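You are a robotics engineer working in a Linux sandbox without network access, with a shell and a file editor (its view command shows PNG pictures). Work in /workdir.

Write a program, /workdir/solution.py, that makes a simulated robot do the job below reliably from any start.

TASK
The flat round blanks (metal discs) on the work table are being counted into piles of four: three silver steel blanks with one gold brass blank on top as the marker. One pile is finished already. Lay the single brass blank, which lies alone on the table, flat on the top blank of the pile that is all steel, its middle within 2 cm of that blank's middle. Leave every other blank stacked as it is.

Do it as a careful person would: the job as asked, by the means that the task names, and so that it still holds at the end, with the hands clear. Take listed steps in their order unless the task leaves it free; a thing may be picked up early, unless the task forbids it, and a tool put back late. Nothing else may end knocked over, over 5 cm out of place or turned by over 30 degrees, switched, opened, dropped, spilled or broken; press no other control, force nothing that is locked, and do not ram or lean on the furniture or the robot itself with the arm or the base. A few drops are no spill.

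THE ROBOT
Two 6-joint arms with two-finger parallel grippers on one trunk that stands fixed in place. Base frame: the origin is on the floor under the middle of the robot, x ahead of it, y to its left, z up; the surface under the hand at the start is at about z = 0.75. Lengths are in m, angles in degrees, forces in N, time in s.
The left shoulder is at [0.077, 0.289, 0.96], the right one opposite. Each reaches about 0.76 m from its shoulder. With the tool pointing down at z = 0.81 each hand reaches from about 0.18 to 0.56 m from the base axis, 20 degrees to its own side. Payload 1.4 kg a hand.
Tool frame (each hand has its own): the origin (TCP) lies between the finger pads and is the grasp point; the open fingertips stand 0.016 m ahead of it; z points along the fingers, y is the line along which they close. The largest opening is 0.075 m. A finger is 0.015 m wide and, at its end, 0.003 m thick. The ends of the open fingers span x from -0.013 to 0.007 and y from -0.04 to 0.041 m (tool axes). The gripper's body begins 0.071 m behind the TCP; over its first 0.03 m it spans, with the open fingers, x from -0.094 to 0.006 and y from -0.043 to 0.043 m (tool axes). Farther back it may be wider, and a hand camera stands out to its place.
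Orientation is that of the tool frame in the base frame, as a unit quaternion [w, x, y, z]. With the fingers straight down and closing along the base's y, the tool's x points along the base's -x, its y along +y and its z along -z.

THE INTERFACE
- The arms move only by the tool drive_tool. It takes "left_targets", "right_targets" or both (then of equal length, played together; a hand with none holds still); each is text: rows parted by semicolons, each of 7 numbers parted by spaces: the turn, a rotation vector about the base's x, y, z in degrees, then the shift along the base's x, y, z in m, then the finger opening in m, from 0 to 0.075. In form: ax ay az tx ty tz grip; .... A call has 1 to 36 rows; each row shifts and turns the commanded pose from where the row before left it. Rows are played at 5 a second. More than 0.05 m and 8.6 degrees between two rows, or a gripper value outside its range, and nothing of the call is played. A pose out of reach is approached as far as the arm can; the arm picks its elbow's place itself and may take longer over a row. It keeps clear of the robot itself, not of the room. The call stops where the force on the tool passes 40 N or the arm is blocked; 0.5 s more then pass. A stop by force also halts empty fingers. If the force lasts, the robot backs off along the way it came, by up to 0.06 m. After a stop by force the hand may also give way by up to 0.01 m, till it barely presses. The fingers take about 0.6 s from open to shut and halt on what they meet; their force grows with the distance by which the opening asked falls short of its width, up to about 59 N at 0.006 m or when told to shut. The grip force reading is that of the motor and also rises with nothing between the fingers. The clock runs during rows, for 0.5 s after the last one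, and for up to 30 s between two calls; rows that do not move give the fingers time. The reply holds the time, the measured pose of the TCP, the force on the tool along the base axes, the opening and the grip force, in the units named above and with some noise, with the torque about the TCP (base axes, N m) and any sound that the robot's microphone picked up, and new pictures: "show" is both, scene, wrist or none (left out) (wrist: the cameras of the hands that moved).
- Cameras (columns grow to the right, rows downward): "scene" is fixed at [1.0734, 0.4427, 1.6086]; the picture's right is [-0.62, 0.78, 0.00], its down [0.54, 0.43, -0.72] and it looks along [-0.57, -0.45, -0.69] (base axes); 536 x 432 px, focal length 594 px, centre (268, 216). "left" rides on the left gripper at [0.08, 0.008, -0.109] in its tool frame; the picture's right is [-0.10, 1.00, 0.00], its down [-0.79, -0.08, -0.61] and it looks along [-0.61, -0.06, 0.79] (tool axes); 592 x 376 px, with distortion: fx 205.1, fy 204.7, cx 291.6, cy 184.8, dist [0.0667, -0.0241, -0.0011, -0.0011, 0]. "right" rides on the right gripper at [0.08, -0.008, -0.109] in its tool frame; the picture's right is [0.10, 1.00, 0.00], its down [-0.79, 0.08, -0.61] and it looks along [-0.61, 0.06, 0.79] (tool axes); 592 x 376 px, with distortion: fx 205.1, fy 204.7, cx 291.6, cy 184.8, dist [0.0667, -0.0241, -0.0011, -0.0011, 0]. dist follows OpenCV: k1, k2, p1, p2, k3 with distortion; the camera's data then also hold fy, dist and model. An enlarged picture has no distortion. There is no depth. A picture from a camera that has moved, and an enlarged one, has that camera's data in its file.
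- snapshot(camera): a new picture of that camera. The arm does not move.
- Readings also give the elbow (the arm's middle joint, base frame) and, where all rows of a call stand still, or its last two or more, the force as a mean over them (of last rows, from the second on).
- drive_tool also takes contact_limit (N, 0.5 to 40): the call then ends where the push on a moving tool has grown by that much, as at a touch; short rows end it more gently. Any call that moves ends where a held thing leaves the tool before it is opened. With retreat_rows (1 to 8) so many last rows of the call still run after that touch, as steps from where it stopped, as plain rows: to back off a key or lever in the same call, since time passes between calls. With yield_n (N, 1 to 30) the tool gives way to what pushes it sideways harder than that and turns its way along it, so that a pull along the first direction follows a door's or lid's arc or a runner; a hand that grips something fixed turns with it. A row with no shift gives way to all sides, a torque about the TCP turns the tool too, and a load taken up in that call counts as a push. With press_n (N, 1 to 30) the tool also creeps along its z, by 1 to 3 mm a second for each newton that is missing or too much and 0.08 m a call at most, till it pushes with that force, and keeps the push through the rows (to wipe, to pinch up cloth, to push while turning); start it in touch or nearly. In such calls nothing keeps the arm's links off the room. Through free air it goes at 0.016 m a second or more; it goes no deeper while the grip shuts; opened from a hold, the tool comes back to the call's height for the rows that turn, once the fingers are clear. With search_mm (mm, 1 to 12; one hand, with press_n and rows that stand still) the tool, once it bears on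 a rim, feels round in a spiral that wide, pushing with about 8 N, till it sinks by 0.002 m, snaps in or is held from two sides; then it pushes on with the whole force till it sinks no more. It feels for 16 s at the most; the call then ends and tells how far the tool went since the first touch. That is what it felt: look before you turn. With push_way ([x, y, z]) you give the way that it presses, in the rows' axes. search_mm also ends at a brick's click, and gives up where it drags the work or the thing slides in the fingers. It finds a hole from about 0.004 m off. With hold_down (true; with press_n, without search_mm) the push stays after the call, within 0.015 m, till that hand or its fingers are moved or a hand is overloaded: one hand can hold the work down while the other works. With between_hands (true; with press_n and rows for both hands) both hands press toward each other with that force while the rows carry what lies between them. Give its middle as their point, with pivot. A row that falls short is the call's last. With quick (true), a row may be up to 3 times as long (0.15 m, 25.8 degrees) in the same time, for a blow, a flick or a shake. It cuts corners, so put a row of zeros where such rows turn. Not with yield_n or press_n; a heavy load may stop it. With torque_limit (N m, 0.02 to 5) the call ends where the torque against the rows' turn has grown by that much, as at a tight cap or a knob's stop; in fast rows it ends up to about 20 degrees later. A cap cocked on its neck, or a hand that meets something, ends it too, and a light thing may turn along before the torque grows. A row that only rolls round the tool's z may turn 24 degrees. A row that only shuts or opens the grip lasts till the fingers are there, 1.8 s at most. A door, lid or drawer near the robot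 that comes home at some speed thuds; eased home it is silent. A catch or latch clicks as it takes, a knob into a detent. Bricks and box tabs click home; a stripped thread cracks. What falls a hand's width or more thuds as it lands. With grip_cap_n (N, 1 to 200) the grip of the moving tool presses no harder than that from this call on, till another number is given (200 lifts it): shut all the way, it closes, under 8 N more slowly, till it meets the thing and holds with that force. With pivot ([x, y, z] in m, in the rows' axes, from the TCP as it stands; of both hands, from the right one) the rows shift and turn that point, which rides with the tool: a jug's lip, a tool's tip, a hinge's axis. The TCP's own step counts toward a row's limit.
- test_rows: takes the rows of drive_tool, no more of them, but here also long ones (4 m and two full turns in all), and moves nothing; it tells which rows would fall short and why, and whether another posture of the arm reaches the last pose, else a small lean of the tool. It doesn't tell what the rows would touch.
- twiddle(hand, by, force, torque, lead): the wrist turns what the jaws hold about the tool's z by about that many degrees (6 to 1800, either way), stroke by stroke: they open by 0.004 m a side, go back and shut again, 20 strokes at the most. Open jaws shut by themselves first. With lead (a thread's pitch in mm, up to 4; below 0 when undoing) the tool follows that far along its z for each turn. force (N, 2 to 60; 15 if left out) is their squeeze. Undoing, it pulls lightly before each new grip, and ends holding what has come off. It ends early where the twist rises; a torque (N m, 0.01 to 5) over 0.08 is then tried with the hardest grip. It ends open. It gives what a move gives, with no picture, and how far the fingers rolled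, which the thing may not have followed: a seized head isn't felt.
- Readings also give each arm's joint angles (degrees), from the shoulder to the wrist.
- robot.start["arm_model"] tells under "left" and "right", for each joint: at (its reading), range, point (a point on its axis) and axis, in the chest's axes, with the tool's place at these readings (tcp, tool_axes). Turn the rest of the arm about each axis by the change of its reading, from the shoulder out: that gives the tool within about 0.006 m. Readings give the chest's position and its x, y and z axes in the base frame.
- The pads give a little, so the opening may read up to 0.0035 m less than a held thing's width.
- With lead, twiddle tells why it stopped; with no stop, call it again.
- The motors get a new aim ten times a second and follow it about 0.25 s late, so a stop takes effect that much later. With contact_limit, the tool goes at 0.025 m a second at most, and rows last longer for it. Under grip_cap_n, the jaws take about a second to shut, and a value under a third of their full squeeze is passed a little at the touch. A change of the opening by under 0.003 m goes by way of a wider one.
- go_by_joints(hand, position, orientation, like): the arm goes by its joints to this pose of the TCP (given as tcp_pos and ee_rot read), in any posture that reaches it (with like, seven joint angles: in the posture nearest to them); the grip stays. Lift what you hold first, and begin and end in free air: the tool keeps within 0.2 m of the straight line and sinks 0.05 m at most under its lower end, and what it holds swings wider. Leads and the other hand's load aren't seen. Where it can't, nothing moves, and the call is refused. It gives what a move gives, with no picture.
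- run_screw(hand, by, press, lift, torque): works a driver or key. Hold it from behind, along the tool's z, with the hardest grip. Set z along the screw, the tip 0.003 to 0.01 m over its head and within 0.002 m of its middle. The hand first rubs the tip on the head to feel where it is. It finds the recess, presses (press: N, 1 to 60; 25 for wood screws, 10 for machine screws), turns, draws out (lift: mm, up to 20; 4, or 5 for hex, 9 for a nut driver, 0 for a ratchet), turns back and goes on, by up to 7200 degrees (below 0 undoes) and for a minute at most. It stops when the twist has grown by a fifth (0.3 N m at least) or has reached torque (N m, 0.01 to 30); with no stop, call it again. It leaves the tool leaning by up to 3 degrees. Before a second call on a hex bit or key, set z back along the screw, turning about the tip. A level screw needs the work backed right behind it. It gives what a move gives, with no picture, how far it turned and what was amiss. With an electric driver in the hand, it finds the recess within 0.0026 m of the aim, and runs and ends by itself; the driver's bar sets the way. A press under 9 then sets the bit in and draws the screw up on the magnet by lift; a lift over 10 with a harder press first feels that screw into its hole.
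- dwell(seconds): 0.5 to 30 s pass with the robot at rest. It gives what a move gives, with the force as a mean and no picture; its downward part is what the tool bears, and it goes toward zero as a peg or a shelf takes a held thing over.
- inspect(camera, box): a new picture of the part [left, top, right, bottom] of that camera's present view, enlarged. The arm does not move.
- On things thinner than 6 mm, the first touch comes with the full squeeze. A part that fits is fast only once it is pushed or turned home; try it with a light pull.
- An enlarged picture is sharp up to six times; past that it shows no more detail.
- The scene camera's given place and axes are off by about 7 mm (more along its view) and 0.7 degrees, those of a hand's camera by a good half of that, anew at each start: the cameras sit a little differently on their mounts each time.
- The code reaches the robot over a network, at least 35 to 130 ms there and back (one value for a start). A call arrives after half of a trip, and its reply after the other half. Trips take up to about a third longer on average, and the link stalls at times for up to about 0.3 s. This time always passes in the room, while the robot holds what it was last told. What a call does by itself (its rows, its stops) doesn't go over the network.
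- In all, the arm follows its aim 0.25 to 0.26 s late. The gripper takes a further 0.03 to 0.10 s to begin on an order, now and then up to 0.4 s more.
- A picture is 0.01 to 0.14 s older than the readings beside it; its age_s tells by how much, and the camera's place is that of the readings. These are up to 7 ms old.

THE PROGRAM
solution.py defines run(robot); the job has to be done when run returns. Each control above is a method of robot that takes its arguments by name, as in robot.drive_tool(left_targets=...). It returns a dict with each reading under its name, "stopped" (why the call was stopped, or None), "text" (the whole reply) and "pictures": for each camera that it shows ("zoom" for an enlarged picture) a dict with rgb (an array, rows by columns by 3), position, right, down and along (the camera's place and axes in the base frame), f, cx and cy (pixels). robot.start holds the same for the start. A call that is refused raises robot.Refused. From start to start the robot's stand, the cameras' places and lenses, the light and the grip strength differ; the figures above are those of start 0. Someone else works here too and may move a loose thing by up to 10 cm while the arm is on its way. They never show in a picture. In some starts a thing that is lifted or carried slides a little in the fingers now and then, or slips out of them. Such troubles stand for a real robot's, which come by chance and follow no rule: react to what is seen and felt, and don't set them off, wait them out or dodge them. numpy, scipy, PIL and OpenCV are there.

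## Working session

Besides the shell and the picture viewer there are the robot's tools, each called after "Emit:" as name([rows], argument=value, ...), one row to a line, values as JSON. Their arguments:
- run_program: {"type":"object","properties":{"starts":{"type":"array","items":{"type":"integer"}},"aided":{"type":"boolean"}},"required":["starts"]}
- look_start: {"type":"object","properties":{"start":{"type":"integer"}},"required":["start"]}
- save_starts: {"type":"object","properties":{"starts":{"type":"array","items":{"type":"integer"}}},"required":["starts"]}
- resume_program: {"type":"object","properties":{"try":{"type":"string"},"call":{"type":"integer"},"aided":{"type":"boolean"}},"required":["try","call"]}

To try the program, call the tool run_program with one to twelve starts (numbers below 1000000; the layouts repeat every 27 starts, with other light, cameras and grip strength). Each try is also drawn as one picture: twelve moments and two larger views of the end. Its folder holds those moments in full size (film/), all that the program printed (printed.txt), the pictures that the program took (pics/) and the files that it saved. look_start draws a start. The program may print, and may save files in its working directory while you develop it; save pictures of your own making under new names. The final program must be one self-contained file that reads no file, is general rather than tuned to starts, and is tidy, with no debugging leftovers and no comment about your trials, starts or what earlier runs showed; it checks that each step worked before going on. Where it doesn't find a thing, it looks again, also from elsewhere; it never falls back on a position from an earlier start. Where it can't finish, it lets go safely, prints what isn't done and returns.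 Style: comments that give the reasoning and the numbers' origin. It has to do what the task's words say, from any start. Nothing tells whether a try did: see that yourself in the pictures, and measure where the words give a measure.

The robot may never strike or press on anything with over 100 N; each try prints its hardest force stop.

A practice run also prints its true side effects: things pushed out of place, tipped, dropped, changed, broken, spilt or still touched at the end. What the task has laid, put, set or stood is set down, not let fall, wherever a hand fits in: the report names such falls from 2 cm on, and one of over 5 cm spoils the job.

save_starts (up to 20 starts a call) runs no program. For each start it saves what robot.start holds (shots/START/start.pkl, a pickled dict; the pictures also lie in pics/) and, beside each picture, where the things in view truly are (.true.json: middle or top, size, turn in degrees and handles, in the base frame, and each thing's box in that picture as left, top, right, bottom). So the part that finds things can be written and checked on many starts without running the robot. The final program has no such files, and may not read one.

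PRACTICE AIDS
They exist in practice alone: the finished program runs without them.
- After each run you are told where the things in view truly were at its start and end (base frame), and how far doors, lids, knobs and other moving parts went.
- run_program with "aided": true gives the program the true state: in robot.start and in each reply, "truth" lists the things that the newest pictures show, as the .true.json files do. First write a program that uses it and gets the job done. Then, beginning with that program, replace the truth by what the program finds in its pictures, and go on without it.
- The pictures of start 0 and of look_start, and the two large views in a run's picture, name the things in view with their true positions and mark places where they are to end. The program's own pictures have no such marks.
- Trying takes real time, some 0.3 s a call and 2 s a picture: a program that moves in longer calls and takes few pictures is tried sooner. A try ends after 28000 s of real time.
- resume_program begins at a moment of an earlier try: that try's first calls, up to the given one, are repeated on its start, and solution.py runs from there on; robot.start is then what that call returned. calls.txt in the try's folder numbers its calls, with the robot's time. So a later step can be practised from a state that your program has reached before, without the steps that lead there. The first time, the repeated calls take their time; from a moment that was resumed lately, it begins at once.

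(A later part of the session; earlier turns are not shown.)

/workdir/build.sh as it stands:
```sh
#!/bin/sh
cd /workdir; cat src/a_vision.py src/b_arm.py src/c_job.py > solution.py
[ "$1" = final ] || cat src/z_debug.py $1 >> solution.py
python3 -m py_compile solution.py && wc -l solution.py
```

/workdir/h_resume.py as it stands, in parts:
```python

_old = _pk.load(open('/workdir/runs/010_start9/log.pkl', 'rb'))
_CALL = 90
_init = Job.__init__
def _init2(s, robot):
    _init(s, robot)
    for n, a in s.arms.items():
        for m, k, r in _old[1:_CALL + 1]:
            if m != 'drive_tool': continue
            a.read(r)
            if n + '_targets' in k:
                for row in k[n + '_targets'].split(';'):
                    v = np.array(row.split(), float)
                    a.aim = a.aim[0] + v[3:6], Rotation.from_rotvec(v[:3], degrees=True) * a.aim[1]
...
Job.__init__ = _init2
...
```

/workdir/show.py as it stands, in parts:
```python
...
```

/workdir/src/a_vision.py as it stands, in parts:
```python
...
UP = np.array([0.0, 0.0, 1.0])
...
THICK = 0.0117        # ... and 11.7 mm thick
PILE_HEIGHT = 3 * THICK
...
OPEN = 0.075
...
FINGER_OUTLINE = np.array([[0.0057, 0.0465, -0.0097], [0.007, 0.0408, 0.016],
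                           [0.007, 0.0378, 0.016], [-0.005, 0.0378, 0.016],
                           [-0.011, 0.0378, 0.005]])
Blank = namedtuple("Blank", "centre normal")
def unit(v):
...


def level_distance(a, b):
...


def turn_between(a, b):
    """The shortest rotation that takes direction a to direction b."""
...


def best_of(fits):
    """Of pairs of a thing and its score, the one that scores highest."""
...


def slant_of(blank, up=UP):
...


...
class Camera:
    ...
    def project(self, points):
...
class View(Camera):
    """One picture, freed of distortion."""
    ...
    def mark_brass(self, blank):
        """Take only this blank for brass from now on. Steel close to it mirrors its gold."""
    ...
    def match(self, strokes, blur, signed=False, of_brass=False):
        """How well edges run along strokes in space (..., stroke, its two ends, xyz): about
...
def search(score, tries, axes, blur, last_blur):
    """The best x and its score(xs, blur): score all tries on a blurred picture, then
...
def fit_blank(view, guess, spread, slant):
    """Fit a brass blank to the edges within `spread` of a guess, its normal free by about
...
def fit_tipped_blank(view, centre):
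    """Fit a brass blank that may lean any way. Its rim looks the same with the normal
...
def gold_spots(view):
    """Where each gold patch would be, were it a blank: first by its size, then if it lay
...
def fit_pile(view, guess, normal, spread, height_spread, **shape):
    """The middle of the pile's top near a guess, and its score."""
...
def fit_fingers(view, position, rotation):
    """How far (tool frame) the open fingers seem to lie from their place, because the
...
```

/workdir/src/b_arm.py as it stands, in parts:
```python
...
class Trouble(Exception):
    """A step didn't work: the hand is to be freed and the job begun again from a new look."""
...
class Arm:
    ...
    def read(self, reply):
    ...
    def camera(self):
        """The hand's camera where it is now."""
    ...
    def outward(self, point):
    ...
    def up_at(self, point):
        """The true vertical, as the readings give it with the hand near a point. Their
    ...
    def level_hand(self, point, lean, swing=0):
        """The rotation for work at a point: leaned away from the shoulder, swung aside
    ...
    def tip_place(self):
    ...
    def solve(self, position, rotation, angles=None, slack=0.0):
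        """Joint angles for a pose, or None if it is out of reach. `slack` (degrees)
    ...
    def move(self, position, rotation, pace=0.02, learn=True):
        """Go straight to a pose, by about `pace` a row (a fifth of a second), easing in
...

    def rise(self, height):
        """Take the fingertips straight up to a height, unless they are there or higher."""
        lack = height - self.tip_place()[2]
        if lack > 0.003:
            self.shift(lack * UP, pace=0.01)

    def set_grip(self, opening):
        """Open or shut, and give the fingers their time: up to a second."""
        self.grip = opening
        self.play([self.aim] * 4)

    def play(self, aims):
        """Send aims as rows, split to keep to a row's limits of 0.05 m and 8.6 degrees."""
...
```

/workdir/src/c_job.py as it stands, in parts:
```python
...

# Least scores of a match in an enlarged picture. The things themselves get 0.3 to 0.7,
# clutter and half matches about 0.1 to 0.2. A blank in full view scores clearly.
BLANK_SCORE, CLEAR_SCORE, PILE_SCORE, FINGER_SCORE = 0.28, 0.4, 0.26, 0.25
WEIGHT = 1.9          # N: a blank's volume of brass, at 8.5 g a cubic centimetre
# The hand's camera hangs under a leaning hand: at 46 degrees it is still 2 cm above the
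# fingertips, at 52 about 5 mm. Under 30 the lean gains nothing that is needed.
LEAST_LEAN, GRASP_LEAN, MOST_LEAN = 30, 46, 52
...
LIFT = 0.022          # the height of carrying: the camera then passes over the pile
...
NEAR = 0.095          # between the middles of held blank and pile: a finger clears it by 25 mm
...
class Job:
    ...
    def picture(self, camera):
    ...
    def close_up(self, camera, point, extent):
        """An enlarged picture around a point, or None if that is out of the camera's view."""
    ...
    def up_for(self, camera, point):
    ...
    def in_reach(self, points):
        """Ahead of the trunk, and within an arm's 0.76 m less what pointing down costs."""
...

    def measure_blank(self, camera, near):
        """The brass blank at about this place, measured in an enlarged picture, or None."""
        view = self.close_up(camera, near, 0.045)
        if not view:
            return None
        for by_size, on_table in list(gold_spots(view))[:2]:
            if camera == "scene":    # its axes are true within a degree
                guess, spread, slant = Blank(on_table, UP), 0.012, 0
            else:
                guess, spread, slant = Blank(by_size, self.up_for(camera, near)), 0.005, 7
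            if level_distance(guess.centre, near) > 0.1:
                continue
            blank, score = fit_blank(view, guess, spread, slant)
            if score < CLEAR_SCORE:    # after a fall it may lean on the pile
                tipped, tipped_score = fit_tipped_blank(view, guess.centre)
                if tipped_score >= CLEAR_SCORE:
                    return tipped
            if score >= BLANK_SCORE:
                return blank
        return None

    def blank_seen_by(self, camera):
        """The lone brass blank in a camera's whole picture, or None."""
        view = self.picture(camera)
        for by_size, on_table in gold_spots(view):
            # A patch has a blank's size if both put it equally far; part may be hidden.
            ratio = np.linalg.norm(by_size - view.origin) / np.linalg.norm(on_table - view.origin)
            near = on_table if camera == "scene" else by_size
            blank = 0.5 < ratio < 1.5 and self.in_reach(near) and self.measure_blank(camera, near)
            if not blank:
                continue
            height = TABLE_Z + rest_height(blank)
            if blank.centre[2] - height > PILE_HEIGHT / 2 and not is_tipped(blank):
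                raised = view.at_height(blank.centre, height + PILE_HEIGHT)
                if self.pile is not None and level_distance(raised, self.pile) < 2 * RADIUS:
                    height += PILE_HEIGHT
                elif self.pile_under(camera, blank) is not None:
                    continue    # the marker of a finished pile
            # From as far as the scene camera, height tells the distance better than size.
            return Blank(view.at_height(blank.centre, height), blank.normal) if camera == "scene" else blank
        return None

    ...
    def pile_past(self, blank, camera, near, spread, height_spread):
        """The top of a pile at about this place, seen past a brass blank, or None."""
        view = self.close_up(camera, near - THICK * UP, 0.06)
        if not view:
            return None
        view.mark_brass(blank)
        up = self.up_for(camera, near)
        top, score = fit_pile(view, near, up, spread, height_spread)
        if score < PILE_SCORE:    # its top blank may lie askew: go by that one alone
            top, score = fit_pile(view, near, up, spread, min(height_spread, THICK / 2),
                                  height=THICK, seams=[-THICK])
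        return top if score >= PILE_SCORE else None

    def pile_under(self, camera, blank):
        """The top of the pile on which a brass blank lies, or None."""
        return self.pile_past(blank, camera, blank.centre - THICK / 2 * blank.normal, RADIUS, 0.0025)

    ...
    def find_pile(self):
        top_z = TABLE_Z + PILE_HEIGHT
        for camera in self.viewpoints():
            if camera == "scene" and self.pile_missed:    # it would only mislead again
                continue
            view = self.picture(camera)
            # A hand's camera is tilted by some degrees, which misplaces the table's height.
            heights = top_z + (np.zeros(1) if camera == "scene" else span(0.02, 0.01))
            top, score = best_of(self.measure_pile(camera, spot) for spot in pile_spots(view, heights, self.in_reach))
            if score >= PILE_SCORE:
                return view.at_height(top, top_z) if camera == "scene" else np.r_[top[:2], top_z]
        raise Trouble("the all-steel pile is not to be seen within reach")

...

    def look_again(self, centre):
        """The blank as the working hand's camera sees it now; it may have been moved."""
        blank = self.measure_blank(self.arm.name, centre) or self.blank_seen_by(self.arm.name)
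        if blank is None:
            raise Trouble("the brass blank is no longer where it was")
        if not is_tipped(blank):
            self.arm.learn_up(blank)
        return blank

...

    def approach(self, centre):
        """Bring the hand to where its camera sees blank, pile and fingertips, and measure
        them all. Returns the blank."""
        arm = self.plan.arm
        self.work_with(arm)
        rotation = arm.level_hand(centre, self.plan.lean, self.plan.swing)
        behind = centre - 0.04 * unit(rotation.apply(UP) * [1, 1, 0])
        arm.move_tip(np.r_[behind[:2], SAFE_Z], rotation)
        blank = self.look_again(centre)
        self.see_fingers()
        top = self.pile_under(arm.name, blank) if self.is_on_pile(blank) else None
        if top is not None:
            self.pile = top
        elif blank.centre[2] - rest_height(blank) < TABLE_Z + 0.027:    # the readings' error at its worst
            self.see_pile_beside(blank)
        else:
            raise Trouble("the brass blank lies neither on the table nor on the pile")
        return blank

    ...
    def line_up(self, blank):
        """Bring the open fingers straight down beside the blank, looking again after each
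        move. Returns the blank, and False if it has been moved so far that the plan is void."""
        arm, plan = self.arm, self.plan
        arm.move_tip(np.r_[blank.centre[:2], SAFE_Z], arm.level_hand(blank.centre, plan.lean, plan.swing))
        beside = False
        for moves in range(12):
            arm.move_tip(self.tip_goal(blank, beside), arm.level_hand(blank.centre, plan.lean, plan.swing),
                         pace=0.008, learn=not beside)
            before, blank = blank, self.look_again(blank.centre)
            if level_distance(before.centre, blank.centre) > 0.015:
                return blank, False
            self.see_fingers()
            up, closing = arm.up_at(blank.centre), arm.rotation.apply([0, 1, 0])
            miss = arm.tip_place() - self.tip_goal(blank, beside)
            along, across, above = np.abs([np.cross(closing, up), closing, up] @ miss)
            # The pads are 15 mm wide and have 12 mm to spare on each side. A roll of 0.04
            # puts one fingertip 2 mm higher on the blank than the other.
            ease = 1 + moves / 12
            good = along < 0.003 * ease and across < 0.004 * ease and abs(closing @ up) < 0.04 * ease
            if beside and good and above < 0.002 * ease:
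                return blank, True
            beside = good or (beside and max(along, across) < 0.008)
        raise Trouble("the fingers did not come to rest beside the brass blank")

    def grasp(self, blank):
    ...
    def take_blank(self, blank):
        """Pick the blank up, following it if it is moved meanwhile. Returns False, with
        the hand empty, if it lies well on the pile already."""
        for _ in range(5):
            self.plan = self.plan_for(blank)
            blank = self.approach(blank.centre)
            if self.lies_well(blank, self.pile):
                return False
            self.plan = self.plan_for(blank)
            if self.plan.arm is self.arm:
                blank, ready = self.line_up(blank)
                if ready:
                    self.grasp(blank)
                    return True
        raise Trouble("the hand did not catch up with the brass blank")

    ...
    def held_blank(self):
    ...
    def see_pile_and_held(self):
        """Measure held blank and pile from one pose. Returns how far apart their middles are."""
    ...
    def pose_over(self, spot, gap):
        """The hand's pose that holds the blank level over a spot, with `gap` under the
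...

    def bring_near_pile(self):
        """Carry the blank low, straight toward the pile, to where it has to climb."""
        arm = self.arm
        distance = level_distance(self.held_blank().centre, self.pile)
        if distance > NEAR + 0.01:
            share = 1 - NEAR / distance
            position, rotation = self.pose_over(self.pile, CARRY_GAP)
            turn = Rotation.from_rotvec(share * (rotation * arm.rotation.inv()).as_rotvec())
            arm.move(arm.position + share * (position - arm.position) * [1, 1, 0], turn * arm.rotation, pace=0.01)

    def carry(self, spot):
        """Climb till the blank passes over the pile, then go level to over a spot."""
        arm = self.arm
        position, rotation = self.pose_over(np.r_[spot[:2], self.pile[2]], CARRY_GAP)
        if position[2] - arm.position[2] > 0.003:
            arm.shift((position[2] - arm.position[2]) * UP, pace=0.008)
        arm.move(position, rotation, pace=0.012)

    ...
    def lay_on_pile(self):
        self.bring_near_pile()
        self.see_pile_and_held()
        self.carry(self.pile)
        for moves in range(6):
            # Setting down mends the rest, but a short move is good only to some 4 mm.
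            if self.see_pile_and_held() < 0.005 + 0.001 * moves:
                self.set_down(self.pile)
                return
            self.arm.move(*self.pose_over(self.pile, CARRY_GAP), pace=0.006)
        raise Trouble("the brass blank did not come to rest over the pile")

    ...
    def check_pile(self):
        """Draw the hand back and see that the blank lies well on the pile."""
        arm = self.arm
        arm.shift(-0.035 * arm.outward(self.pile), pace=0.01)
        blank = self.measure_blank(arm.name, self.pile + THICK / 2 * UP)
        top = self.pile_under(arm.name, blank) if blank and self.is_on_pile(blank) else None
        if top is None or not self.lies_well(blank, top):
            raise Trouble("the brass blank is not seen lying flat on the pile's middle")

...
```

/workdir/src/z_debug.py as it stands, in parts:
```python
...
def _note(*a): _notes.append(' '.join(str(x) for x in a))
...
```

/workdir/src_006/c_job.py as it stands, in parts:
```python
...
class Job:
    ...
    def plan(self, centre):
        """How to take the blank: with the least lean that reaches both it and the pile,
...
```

View /workdir/runs/011_start9/film.png

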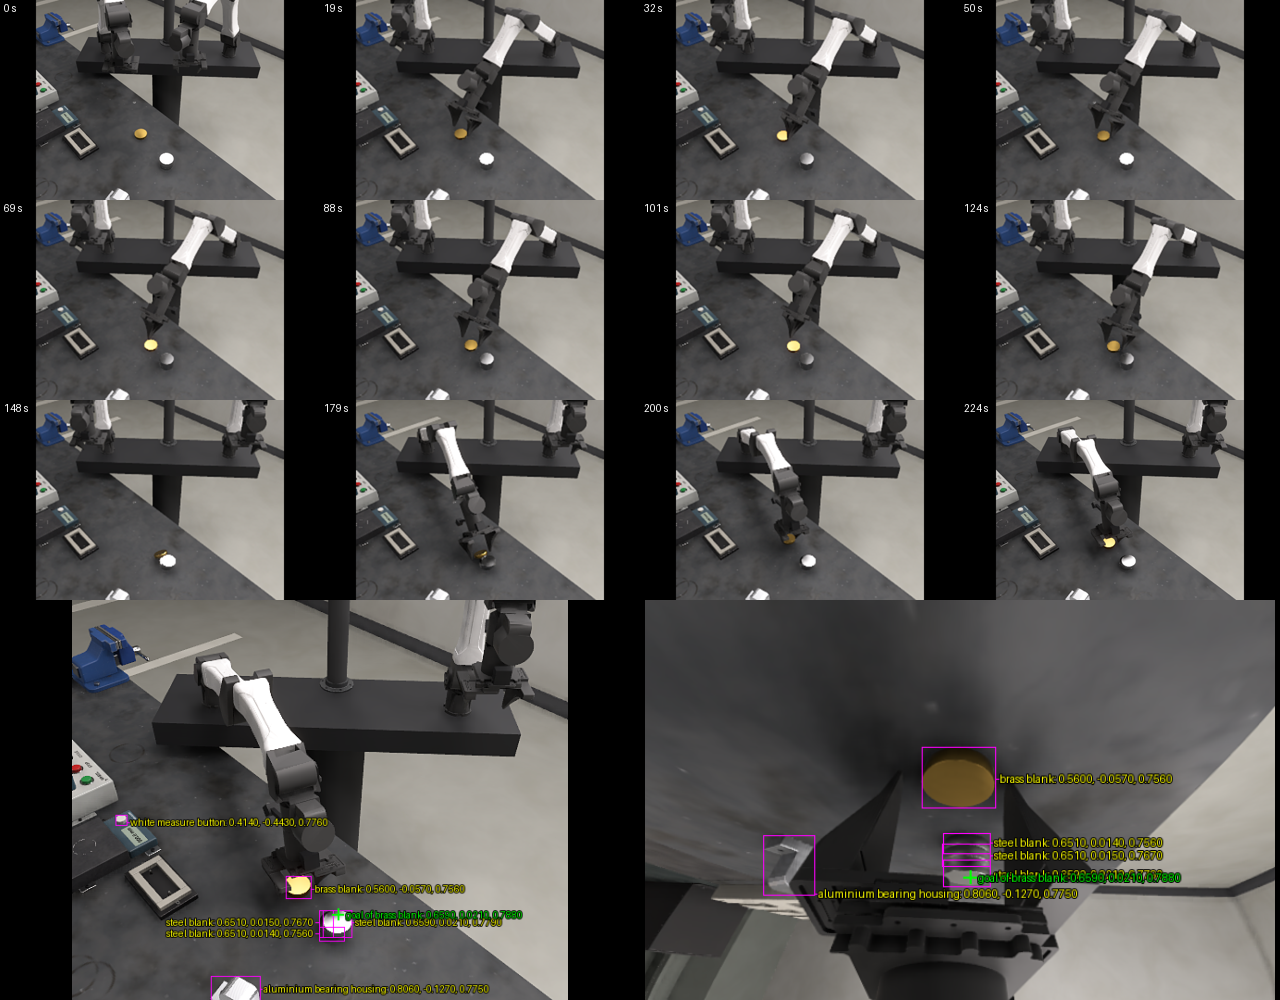

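```bash
cd /workdir && grep -h fit_fingers runs/006_*/notes.txt runs/010_*/notes.txt | sed 's/.*fit_fingers//' | tr '\n' ';'; cat > t_fd.py <<'E'
import pickle, numpy as np, sys
exec(open('src/a_vision.py').read())
def draw(run,c,side):
    log=pickle.load(open('runs/%s/log.pkl'%run,'rb'))
    r=[x[2] for x in log[:c] if side+'_tcp_pos' in x[2]][-1]
    p=np.array(r[side+'_tcp_pos']); R=Rotation.from_quat(np.roll(r[side+'_ee_rot'],-1))
    pic=log[c][2]['pictures']['zoom']; v=View(pic); sh,s=fit_fingers(v,p,R); print(sh*1e3,s)
    im=cv2.resize(np.asarray(pic['rgb']).astype(np.uint8)[...,::-1],None,fx=1.3,fy=1.3)
    im=np.clip(im*1.7,0,255).astype(np.uint8)
    for shift,col in ((sh,(0,255,0)),(0*sh,(0,0,255))):
        for m in (1,-1):
            cv2.polylines(im,[np.int32(v.project(p+R.apply(FINGER_OUTLINE*[1,m,1]+shift))*1.3)],False,col,1)
    return im
if __name__=='__main__':
    a=draw('011_start9',6,'right'); log=pickle.load(open('runs/011_start9/log.pkl','rb'))
    b=cv2.resize(np.asarray(log[16][2]['pictures']['zoom']['rgb']).astype(np.uint8)[...,::-1],a.shape[1::-1])
    cv2.imwrite('m0.png',np.hstack([a,b]))
E
python3 t_fd.py
```

```text
 [-3.3 3.4 -5.9] s 0.72; [-6.5 0.3 -4.9] s 0.51; [ 3.2 3.1 -5. ] s 0.43; [-1.9 3.6 0.5] s 0.62; [ 6.7 -1. -4.5] s 0.49; [-3.6 -2.6 6. ] s 0.57; [-0.7 -3.9 3. ] s 0.48; [-2.3 -1.8 4.4] s 0.54; [ 2.7 2.5 -8.7] s 0.73; [ 2.4 -1.3 0.8] s 0.76; [-9.9 0.6 6.7] s 0.47; [-2.9 0.9 -1.6] s 0.44; [ 3.4 -3.1 -1.3] s 0.46; [-6.3 0.2 -5.7] s 0.52; [ 1.9 -1.2 5.6] s 0.70; [ 3.  2.8 -6.6] s 0.37; [ 0.3 5. -0.4] s 0.61; [-8.7 -1.7 8.6] s 0.41; [-7.1 -4.2 7.2] s 0.34; [-1.7 -2. -1.7] s 0.76; [ 2.5 -1.6 -3.9] s 0.46; [ 3.3 -3.1 -0.6] s 0.45;[-12.74334092   1.09028394  10.15588346] 0.6501506218342615
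```

View /workdir/m0.png

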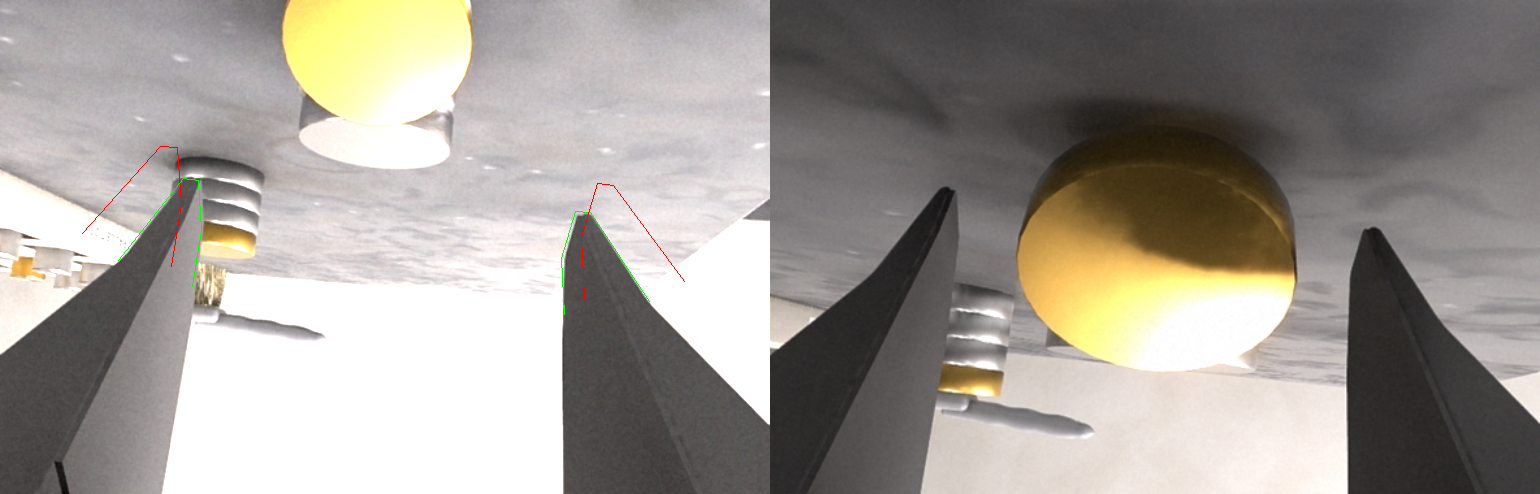

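```bash
cd /workdir && cat > ed.py <<'E'
def rep(s,a,b):
    assert s.count(a)==1,(s.count(a),a)
    return s.replace(a,b)
def between(s,a,b,new):
    i=s.index(a); j=s.index(b,i)
    return s[:i]+new+s[j:]
E
python3 - <<'E'
from ed import *
s=open('src/b_arm.py').read()
s=between(s,'    def rise(','    def set_grip','''    def rise(self, height):
        """Take the fingertips up to a height, unless they are there or higher: straight
        up, or drawing back a little if the arm is at full stretch."""
        lack = height - self.tip_place()[2]
        if lack > 0.003:
            for back in np.arange(0, 0.03, 0.004):
                goal = self.position + lack * UP - back * self.outward(self.position)
                if self.solve(goal, self.rotation, slack=4) is not None:
                    break
            self.move(goal, self.rotation, pace=0.01)

''')
open('src/b_arm.py','w').write(s)
s=open('src/c_job.py').read()
s=between(s,'    def measure_blank(','    def blank_seen_by','''    def measure_blank(self, camera, expected):
        """The brass blank where it is expected or close by, measured in an enlarged
        picture, or None."""
        view = self.close_up(camera, expected.centre, 0.045)
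        if not view:
            return None
        # The scene camera is far off, but its axes are true within a degree.
        spread, slant = (0.012, 0) if camera == "scene" else (0.005, 7)
        spots = [on_table if camera == "scene" else by_size for by_size, on_table in gold_spots(view)]
        spots = [spot for spot in spots[:2] if level_distance(spot, expected.centre) < 0.1]
        fits = []
        for centre in [expected.centre, *spots]:
            fits.append(fit_blank(view, Blank(centre, expected.normal), spread, slant))
            if fits[-1][1] >= CLEAR_SCORE:
                return fits[-1][0]
        if spots:    # after a fall it may lean on the pile
            blank, score = fit_tipped_blank(view, spots[0])
            if score >= CLEAR_SCORE:
                return blank
        blank, score = best_of(fits)
        return blank if score >= BLANK_SCORE else None

''')
s=rep(s,'''            blank = 0.5 < ratio < 1.5 and self.in_reach(near) and self.measure_blank(camera, near)
            if not blank:
                continue
''','''            if not (0.5 < ratio < 1.5 and self.in_reach(near)):
                continue
            blank = self.measure_blank(camera, Blank(near, self.up_for(camera, near)))
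            if blank is None:
                continue
''')
s=rep(s,'def look_again(self, centre):','def look_again(self, blank):')
s=rep(s,'self.measure_blank(self.arm.name, centre) or','self.measure_blank(self.arm.name, blank) or')
s=rep(s,'def approach(self, centre):','def approach(self, blank):')
s=rep(s,'''        rotation = arm.level_hand(centre, self.plan.lean, self.plan.swing)
        behind = centre - 0.04''','''        rotation = arm.level_hand(blank.centre, self.plan.lean, self.plan.swing)
        behind = blank.centre - 0.04''')
s=rep(s,'self.look_again(centre)','self.look_again(blank)')
s=rep(s,'self.look_again(blank.centre)','self.look_again(blank)')
s=rep(s,'self.approach(blank.centre)','self.approach(blank)')
s=rep(s,'self.measure_blank(arm.name, self.pile + THICK / 2 * UP)','self.measure_blank(arm.name, Blank(self.pile + THICK / 2 * UP, arm.up_at(self.pile)))')
open('src/c_job.py','w').write(s)
E
cat > t_guess.py <<'E'
# Does a stale guess ever pass as clear with a wrong place?
import pickle, glob, re, numpy as np
exec(open('src/a_vision.py').read())
rng=np.random.default_rng(0); out=[]
for d in sorted(glob.glob('runs/010_*')):
    log=pickle.load(open(d+'/log.pkl','rb')); ctx=''; k=0
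    for l in open(d+'/notes.txt'):
        if re.match('[a-z_]+$',l.strip()) and l[0]!=' ': ctx=l.strip()
        m=re.search(r'#(\d+) fit_blank \[(.*?)\] n \[(.*?)\] s (\S+)',l)
        if m and ctx in('approach','line_up','check_pile') and float(m[4])>.4 and (k<4 or ctx=='check_pile'):
            k+=1
            n=np.radians(list(map(float,m[3].split()))); b=Blank(np.array(m[2].split(),float)/1e3,np.r_[n,np.sqrt(max(1-n@n,0))])
            v=View(log[int(m[1])][2]['pictures']['zoom'])
            for _ in range(5):
                off=unit(rng.normal(size=3))*rng.uniform(.004,.025)
                f,s=fit_blank(v,Blank(b.centre+off,UP),.005,7)
                out.append((s,float(m[4]),np.linalg.norm(f.centre-b.centre)*1e3,slant_of(f,b.normal)))
o=np.array(out); np.set_printoptions(precision=2,suppress=True)
bad=o[o[:,2]>2]; print(len(o),len(bad)); print(bad[np.argsort(-bad[:,0])][:14])
E
time python3 t_guess.py
```

```text
195 19
[[ 0.59  0.59  2.49  1.43]
 [ 0.59  0.59  2.56  1.4 ]
 [ 0.41  0.5   2.44 11.57]
 [ 0.39  0.59 25.91  5.3 ]
 [ 0.33  0.55  5.1  15.66]
 [ 0.3   0.55 32.42  7.05]
 [ 0.29  0.53 18.24  6.1 ]
 [ 0.25  0.63 25.26 19.32]
 [ 0.25  0.51 15.51 17.46]
 [ 0.25  0.63 21.78 19.33]
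 [ 0.25  0.51 15.25 16.81]
 [ 0.25  0.53  6.51 13.53]
 [ 0.24  0.54 28.65 12.88]
 [ 0.24  0.63 28.9  19.45]]
real	3m48.556s
user	3m23.447s
sys	0m0.784s
```

```bash
cd /workdir && python3 - <<'E'
from ed import *
s=open('src/c_job.py').read()
s=between(s,'        spots = [spot for spot in spots[:2]','    def blank_seen_by','''        spots = [spot for spot in spots if level_distance(spot, expected.centre) < 0.1][:1]
        blank, score = best_of(fit_blank(view, Blank(centre, expected.normal), spread, slant)
                               for centre in [expected.centre, *spots])
        if score < CLEAR_SCORE and spots:    # after a fall it may lean on the pile
            tipped, tipped_score = fit_tipped_blank(view, spots[0])
            if tipped_score >= CLEAR_SCORE:
                return tipped
        return blank if score >= BLANK_SCORE else None

''')
open('src/c_job.py','w').write(s)
E
./build.sh h_resume.py
```

```text
1199 solution.py
```

Emit:
resume_program(try="010_start9", call=90, aided=true)

```text
start 9: the program ran to its end; ended at 267 s after 61 calls; force stops 0; side effects: none; picture: runs/012_start9/film.png
truly, at the start (base frame, m): brass blank middle [0.516, -0.092, 0.756], turned -135.0 degrees; steel blank middle [0.651, 0.014, 0.779], turned -135.0 degrees; white measure button middle [0.414, -0.443, 0.776], slid to -0.0 (shut 0.0, open 0.004); gauge probe middle [0.506, -0.484, 0.975], slid to 0.0 (shut 0.0, open 0.11); steel blank middle [0.651, 0.014, 0.767], turned -135.0 degrees; steel blank middle [0.651, 0.014, 0.756], turned -135.0 degrees; green wheel button middle [0.332, -0.537, 0.814], slid to -0.0 (shut 0.0, open 0.004); second table drawer middle [0.561, -0.033, 0.63], slid to 0.0 (shut 0.0, open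 0.34); third table drawer middle [0.21, -0.385, 0.63], slid to 0.0 (shut 0.0, open 0.34); red stop button middle [0.293, -0.576, 0.814], slid to -0.0 (shut 0.0, open 0.004)
truly, at the end (base frame, m): brass blank middle [0.658, 0.018, 0.791], turned -106.0 degrees; steel blank middle [0.659, 0.022, 0.779], turned -136.0 degrees; steel blank middle [0.652, 0.015, 0.767], turned -135.0 degrees; steel blank middle [0.651, 0.014, 0.756], turned -135.0 degrees; second table drawer middle [0.561, -0.033, 0.63], slid to 0.0 (shut 0.0, open 0.34); aluminium bearing housing middle [0.806, -0.127, 0.775], turned -117.0 degrees; brass blank middle [0.863, 0.057, 0.791], turned -135.0 degrees; steel blank middle [0.863, 0.057, 0.779], turned -135.0 degrees; steel blank middle [0.863, 0.057, 0.767], turned -135.0 degrees; steel blank middle [0.863, 0.057, 0.756], turned -135.0 degrees; rusty spigot middle [0.905, -0.127, 0.765], turned -135.0 degrees; white measure button middle [0.414, -0.443, 0.776], slid to -0.0 (shut 0.0, open 0.004); gauge probe middle [0.506, -0.484, 0.975], slid to 0.0 (shut 0.0, open 0.11)
truly, parts that move: white measure button slides from 0 (shut) to 4 (open) mm: -0 at the start, -0 to -0 on the way, -0 at the end; gauge probe slides from 0 (shut) to 110 (open) mm: 0 at the start, 0 to 0 on the way, 0 at the end; green wheel button slides from 0 (shut) to 4 (open) mm: -0 at the start, -0 to -0 on the way, -0 at the end; second table drawer slides from 0 (shut) to 340 (open) mm: 0 at the start, 0 to 0 on the way, 0 at the end; third table drawer slides from 0 (shut) to 340 (open) mm: 0 at the start, 0 to 0 on the way, 0 at the end; red stop button slides from 0 (shut) to 4 (open) mm: -0 at the start, -0 to -0 on the way, -0 at the end; blue cycle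 button slides from 0 (shut) to 4 (open) mm: -0 at the start, -0 to -0 on the way, -0 at the end; yellow reset button slides from 0 (shut) to 4 (open) mm: -0 at the start, -0 to -0 on the way, -0 at the end
Trouble: held as it is, the brass blank does not reach the pile
The brass blank lies on the steel pile.
```

```bash
cd /workdir; cut -c1-190 runs/012_start9/notes.txt | sed -n '/^clear_hand/,$p'
```

```text
clear_hand
carry
  move r t 191.7 by [ 0.  0. 20.5] err [ 0.2 -1.5 -2.6] 0.5deg elbow 70.5 w 0.0487 bias [ 0.1 -1.2  1.2 -0.4  0.4 -0.1]
  move r t 196.3 by [-58.8 -37.7  2.6] err [3. 3.3 1.4] 0.8deg elbow 33.4 w 0.0487 bias [-0.  -1.2  1.2 -0.7  0.4  0.1]
set_down
  move r t 199.6 by [ -2.8 -3.2 -41.3] err [ 3. -0.4 -1.2] 0.7deg elbow 36.4 w 0.048 bias [ 0.  -1.2  1.2 -0.9  0.1 -0.1]
  move r t 200.9 by [ 0. 0. -3.] err [ 1.  0.2 -0.1] 0.2deg elbow 35.5 w 0.048 bias [ 0.  -1.2  1.2 -0.9  0.1 -0.1]
  move r t 202.3 by [ 0. 0. -3.] err [0.4 0.1 2.8] 0.1deg elbow 34.5 w 0.048 bias [ 0.  -1.2  1.2 -0.9  0.1 -0.1]
  move r t 206.8 by [-14.4 -7.  83.9] err [4.6 0.7 2.2] 0.9deg elbow 33.3 w 0.075 bias [ 0.1 -1.2  1.2 -0.8  0.  -0. ]
  move r t 211.6 by [-49.3 -23.8 23.6] err [0.5 0.7 0.5] 0.7deg elbow 90.3 w 0.075 bias [ 0.2 -1.   0.8 -0.3  0.3 -0. ]
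find_blank
   #29 fit_blank [567.2 -46.6 758.5] n [-0.6 -2.9] s 0.61 true [554. -61. 756.]
   #29 fit_blank [566.8 -46.8 758.9] n [-0.4 -2.9] s 0.61 true [554. -61. 756.]
plan right (46, 0, True)
approach
  move r t 217.2 by [ 19.1 15.7 -35.5] err [ 0.7 0.4 -1.2] 0.4deg elbow 107.5 w 0.075 bias [ 0.1 -1.2  0.9 -0.2  0.1  0.1]
   #31 fit_blank [565.7 -45.5 761.5] n [-1.1 -3.3] s 0.60 true [554. -61. 756.]
   #31 fit_blank [565.7 -45.5 761.6] n [-1.3 -3.4] s 0.60 true [554. -61. 756.]
   #32 fit_pile [656.2 25. 798.5] s 0.39
plan right (43, 0, True)
line_up
  move r t 221.6 by [34.4 18.2 1.3] err [0.1 0.5 1.2] 0.5deg elbow 95.1 w 0.075 bias [ 0.1 -1.   0.7  0.2  0.2  0.1]
  move r t 224.2 by [ -0.5 -1.3 -57.7] err [-0.3 -0.6 0.7] 0.3deg elbow 98.0 w 0.075 bias [ 0.1 -0.9  0.5  0.3  0.   0. ]
   #35 fit_blank [566.4 -51.1 760.3] n [-1.3 -3.4] s 0.55 true [554. -61. 756.]
   #35 fit_blank [566.5 -51. 760.3] n [-1.2 -3.4] s 0.55 true [554. -61. 756.]
  move r t 227.0 by [ 1.1 -4.7 -1.9] err [-1.  0.7 -2.2] 0.4deg elbow 98.1 w 0.075 bias [ 0.1 -1.1  0.6  0.2  0.2 -0. ]
   #37 fit_blank [566.9 -51.7 760.6] n [-1.2 -3.4] s 0.56 true [554. -61. 756.]
   #37 fit_blank [566.6 -51.8 760.7] n [-1.2 -3.4] s 0.56 true [554. -61. 756.]
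  move r t 230.1 by [ 1.8 -0.3 -16.2] err [ 0.1 -0.8 1.1] 0.3deg elbow 98.2 w 0.0747 bias [ 0.1 -1.1  0.6  0.2  0.2 -0. ]
   #39 fit_blank [567.7 -52. 760.5] n [-0.4 -2.9] s 0.59 true [554. -61. 756.]
   #39 fit_blank [567.4 -52.3 760.5] n [-0.3 -2.9] s 0.59 true [554. -61. 756.]
grasp
  move r t 235.3 by [-0.1 -1.1 22. ] err [1.7 0.3 1.1] 0.3deg elbow 97.2 w 0.0484 bias [ 0.1 -1.2  1.2 -0.4  0.1  0.2]
   #42 fit_blank [568.5 -52.9 783.6] n [-0.3 -3. ] s 0.58 true [554. -62. 777.]
  held [-2.5 0.9 -2.8] lean -43.8 roll -0.6
bring_near_pile
  move r t 237.7 by [18. 15.9 0. ] err [-0.7 0.2 1.7] 0.4deg elbow 89.9 w 0.0484 bias [ 0.  -0.9  0.7  0.   0.1  0. ]
   #44 fit_blank [586.8 -36.6 785.4] n [-0.8 -3.7] s 0.58 true [574. -48. 779.]
  held [-3.1 0.4 -2.1] lean -43.4 roll -0.8
   #45 fit_pile [687.  38.3 794.4] s 0.26
  apart 125.4
carry
  move r t 240.8 by [ 0.  0. 22.2] err [-0.2 0.9 -0.8] 0.2deg elbow 89.2 w 0.0484 bias [-0.1 -0.9  0.6  0.3  0.  -0.1]
  move r t 245.4 by [99.7 72.1 0.8] err [0.6 0.7 3.9] 0.2deg elbow 34.3 w 0.0484 bias [-0.1 -1.2  1.2 -0.8 -0.  -0.1]
   #48 fit_blank [688.1 38.6 814. ] n [-6.1 -7. ] s 0.57 true [674. 27. 804.]
  held [-3.5 0.6 -1.3] lean -43.7 roll -0.8
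   #49 fit_pile [660.5 23.7 796.5] s 0.28
  apart 32.0
  move r t 249.1 by [-26.8 -15.3 -1.9] err [ 0.3 0.2 -1.9] 0.2deg elbow 41.5 w 0.0484 bias [-0.  -1.2  1.2 -0.8  0.2 -0.1]
   #51 fit_blank [659.9 22.6 807.5] n [ 0.1 -3.8] s 0.55 true [645. 13. 799.]
  held [-2.9 0.4 -2. ] lean -44.0 roll -0.7
   #52 fit_pile [664.9 24.3 794.3] s 0.28
  apart 4.9
set_down
  move r t 252.0 by [ 4.8 1.3 -5.5] err [3.8 0.4 5.2] 0.7deg elbow 37.4 w 0.0484 bias [ 0.  -1.2  1.2 -1.2  0.  -0.1]
  move r t 253.4 by [ 0. 0. -3.] err [ 2.3 1. -6.4] 0.4deg elbow 37.0 w 0.0484 bias [ 0.  -1.2  1.2 -1.2  0.  -0.1]
  move r t 254.8 by [ 0. 0. -3.] err [2.1 1.3 2.3] 0.4deg elbow 35.7 w 0.0484 bias [ 0.  -1.2  1.2 -1.2  0.  -0.1]
  move r t 259.4 by [-3.5 -1.9 36.5] err [5.3 1.3 2.2] 1.0deg elbow 32.8 w 0.075 bias [ 0.1 -1.2  1.2 -1.2  0.   0. ]
check_pile
  move r t 262.6 by [-30.8 -16.5  0. ] err [2.7 1.5 2.3] 0.9deg elbow 60.1 w 0.075 bias [ 0.1 -1.2  1.2 -0.6 -0.   0.1]
   #59 fit_blank [671.5 28. 801.2] n [-0.2 -3.1] s 0.60 true [658. 18. 791.]
   #59 fit_blank [671.5 27.9 801.2] n [-0.3 -3.1] s 0.60 true [658. 18. 791.]
   #60 fit_pile [665.  24.8 795.1] s 0.26
lies_well True [6.5 3.2 6.1]
clear_hand
  move r t 267.4 by [-88.4 -46.8 31.1] err [-1.9 -0.4 -1.6] 0.5deg elbow 70.3 w 0.075 bias [ 0.1 -1.1  0.9 -0.6  0.3  0.2]
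```

```bash
cd /workdir && cat > t_one2.py <<'E'
import pickle, re, numpy as np, sys
exec(open('src/a_vision.py').read())
np.set_printoptions(precision=1, suppress=True)
d='runs/'+sys.argv[1]
log=pickle.load(open(d+'/log.pkl','rb')); guess=None
for l in open(d+'/notes.txt'):
    m=re.search(r'#(\d+) fit_blank \[(.*?)\] n \[(.*?)\].* true \[(.*?)\]',l)
    if m:
        n=np.radians(list(map(float,m[3].split()))); b=Blank(np.array(m[2].split(),float)/1e3,np.r_[n,np.sqrt(max(1-n@n,0))]); tb=np.array(m[4].split(),float)/1e3
    m=re.search(r'#(\d+) fit_pile \[(.*?)\] s (\S+)',l)
    if m and int(m[1])>30:
        v=View(log[int(m[1])][2]['pictures']['zoom']); v.mark_brass(b); p=np.array(m[2].split(),float)/1e3
        up=unit(np.array([-.015,-.055,1]))
        true=b.centre+turn_between(UP,up).apply(np.array([.659,.022,.785])-tb)
        g=true+[-.008,-.005,.002]
        o=[m[1],'rigid',(p-true)*1e3,m[3]]
        q,s=fit_pile(v,g,up,.025,.0058,height=THICK,seams=[-THICK]); o+=['one',(q-true)*1e3,'%.2f'%s]
        print(*o)
E
python3 t_one2.py 012_start9; python3 show.py m0.png 3 500 012_start9:32 012_start9:45 012_start9:49 012_start9:52 012_start9:60
```

```text
32 rigid [-14.  -10.7   1.8] 0.39 one [-1.  -0.9 -0.8] 0.48
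45 rigid [15.3  5.4 -2.1] 0.26 one [20.4 10.4 -2.4] 0.43
49 rigid [-12.9 -11.    2. ] 0.28 one [-2.5 -1.9 -0.3] 0.40
52 rigid [-9.2 -8.   0.1] 0.28 one [-0.8 -0.6 -1. ] 0.26
60 rigid [-7.6 -7.4 -0.3] 0.26 one [-0.3 -0.7 -3.8] 0.14
```

View /workdir/m0.png

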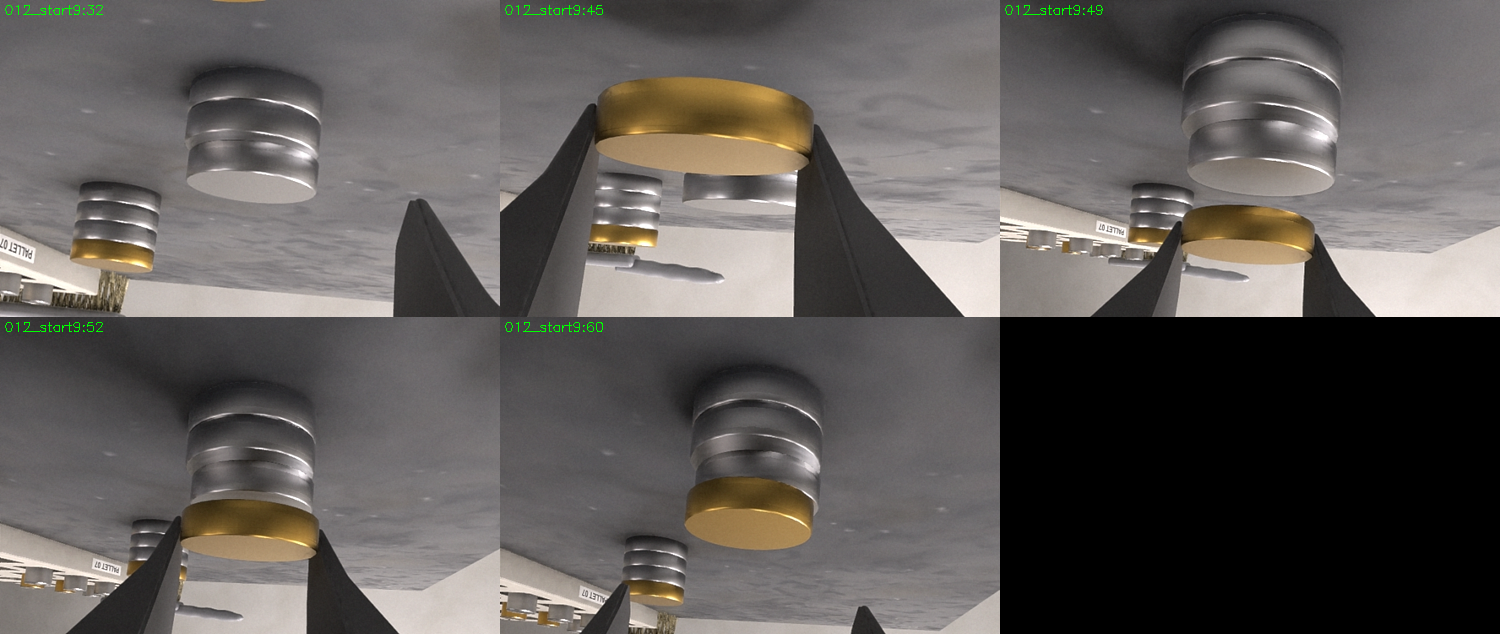

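```bash
cd /workdir && python3 - <<'E'
from ed import *
s=open('src/c_job.py').read()
s=between(s,'# Least scores of a match','WEIGHT = ','''# Least scores of a match in an enlarged picture. The things themselves get 0.3 to 0.7,
# clutter and half matches about 0.1 to 0.2. The wider a search, the more it finds by
# chance, so a pile anywhere, or a blank at any slant, has to score more.
BLANK_SCORE, PILE_SCORE, FINGER_SCORE = 0.28, 0.22, 0.25
ANY_PILE_SCORE, CLEAR_SCORE = 0.28, 0.4
''')
s=between(s,'        top, score = fit_pile(view, near, up, spread, height_spread)','    def pile_under','''        # A falling blank may have shifted the top one, so that is also fitted by itself;
        # having fewer edges to match, it counts less.
        alone, score = fit_pile(view, near, up, spread, min(height_spread, THICK / 2), height=THICK, seams=[-THICK])
        top, score = best_of([fit_pile(view, near, up, spread, height_spread), (alone, 0.8 * score)])
        return top if score >= PILE_SCORE else None

''')
s=rep(s,'''            if score >= PILE_SCORE:
                return view.at_height''','''            if score >= ANY_PILE_SCORE:
                return view.at_height''')
s=rep(s,'''                blank, ready = self.line_up(blank)
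                if ready:
                    self.grasp(blank)
''','''                before, (blank, ready) = blank, self.line_up(blank)
                if ready:
                    self.pile += blank.centre - before.centre    # the readings drift with the posture
                    self.grasp(blank)
''')
s=between(s,'    def bring_near_pile(','    def carry(','''    def bring_near_pile(self):
        """Carry the blank low toward the pile, to where it has to climb. That is at least
        55 degrees to one side, where blank and fingers don't hide the pile from the camera."""
        blank, inward = self.held_blank(), -self.arm.outward(self.pile)
        away = (blank.centre - self.pile) * [1, 1, 0]
        side = np.arctan2(np.cross(inward, away)[2], inward @ away)
        spot = self.pile + NEAR * Rotation.from_euler("z", np.copysign(max(abs(side), np.radians(55)), side)).apply(inward)
        self.arm.move(*self.pose_over(spot - PILE_HEIGHT * UP, LIFT), pace=0.01)

''')
s=rep(s,'''        self.bring_near_pile()
        self.see_pile_and_held()
''','''        # A blank that lay closer than this was measured along with the pile.
        if level_distance(self.held_blank().centre, self.pile) > NEAR - 0.01:
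            self.bring_near_pile()
            self.see_pile_and_held()
''')
open('src/c_job.py','w').write(s)
E
cat > h_drop.py <<'E'

# Practice only: let go of the blank at a set distance short of the pile's middle, once.
_drops = {}
_carry = Job.carry
def _carry2(s, spot):
    if spot is not s.pile or _drops.get('done'):
        return _carry(s, spot)
    _drops['done'] = True
    key = int(abs(s.robot.start['pictures']['scene']['position'][0]) * 1e5) % len(_DIST)
    d = _DIST[key]
    _carry(s, s.pile + d * unit((s.held_blank().centre - s.pile) * [1, 1, 0]))
    _note('TESTDROP', d); print('test drop at', d)
    s.arm.load, s.held = 0.0, None
    s.arm.set_grip(OPEN)
    raise Trouble('test drop')
Job.carry = _carry2
_DIST = [0.018, 0.022, 0.028, 0.034, 0.040, 0.046]
E
./build.sh h_drop.py
```

```text
1197 solution.py
```

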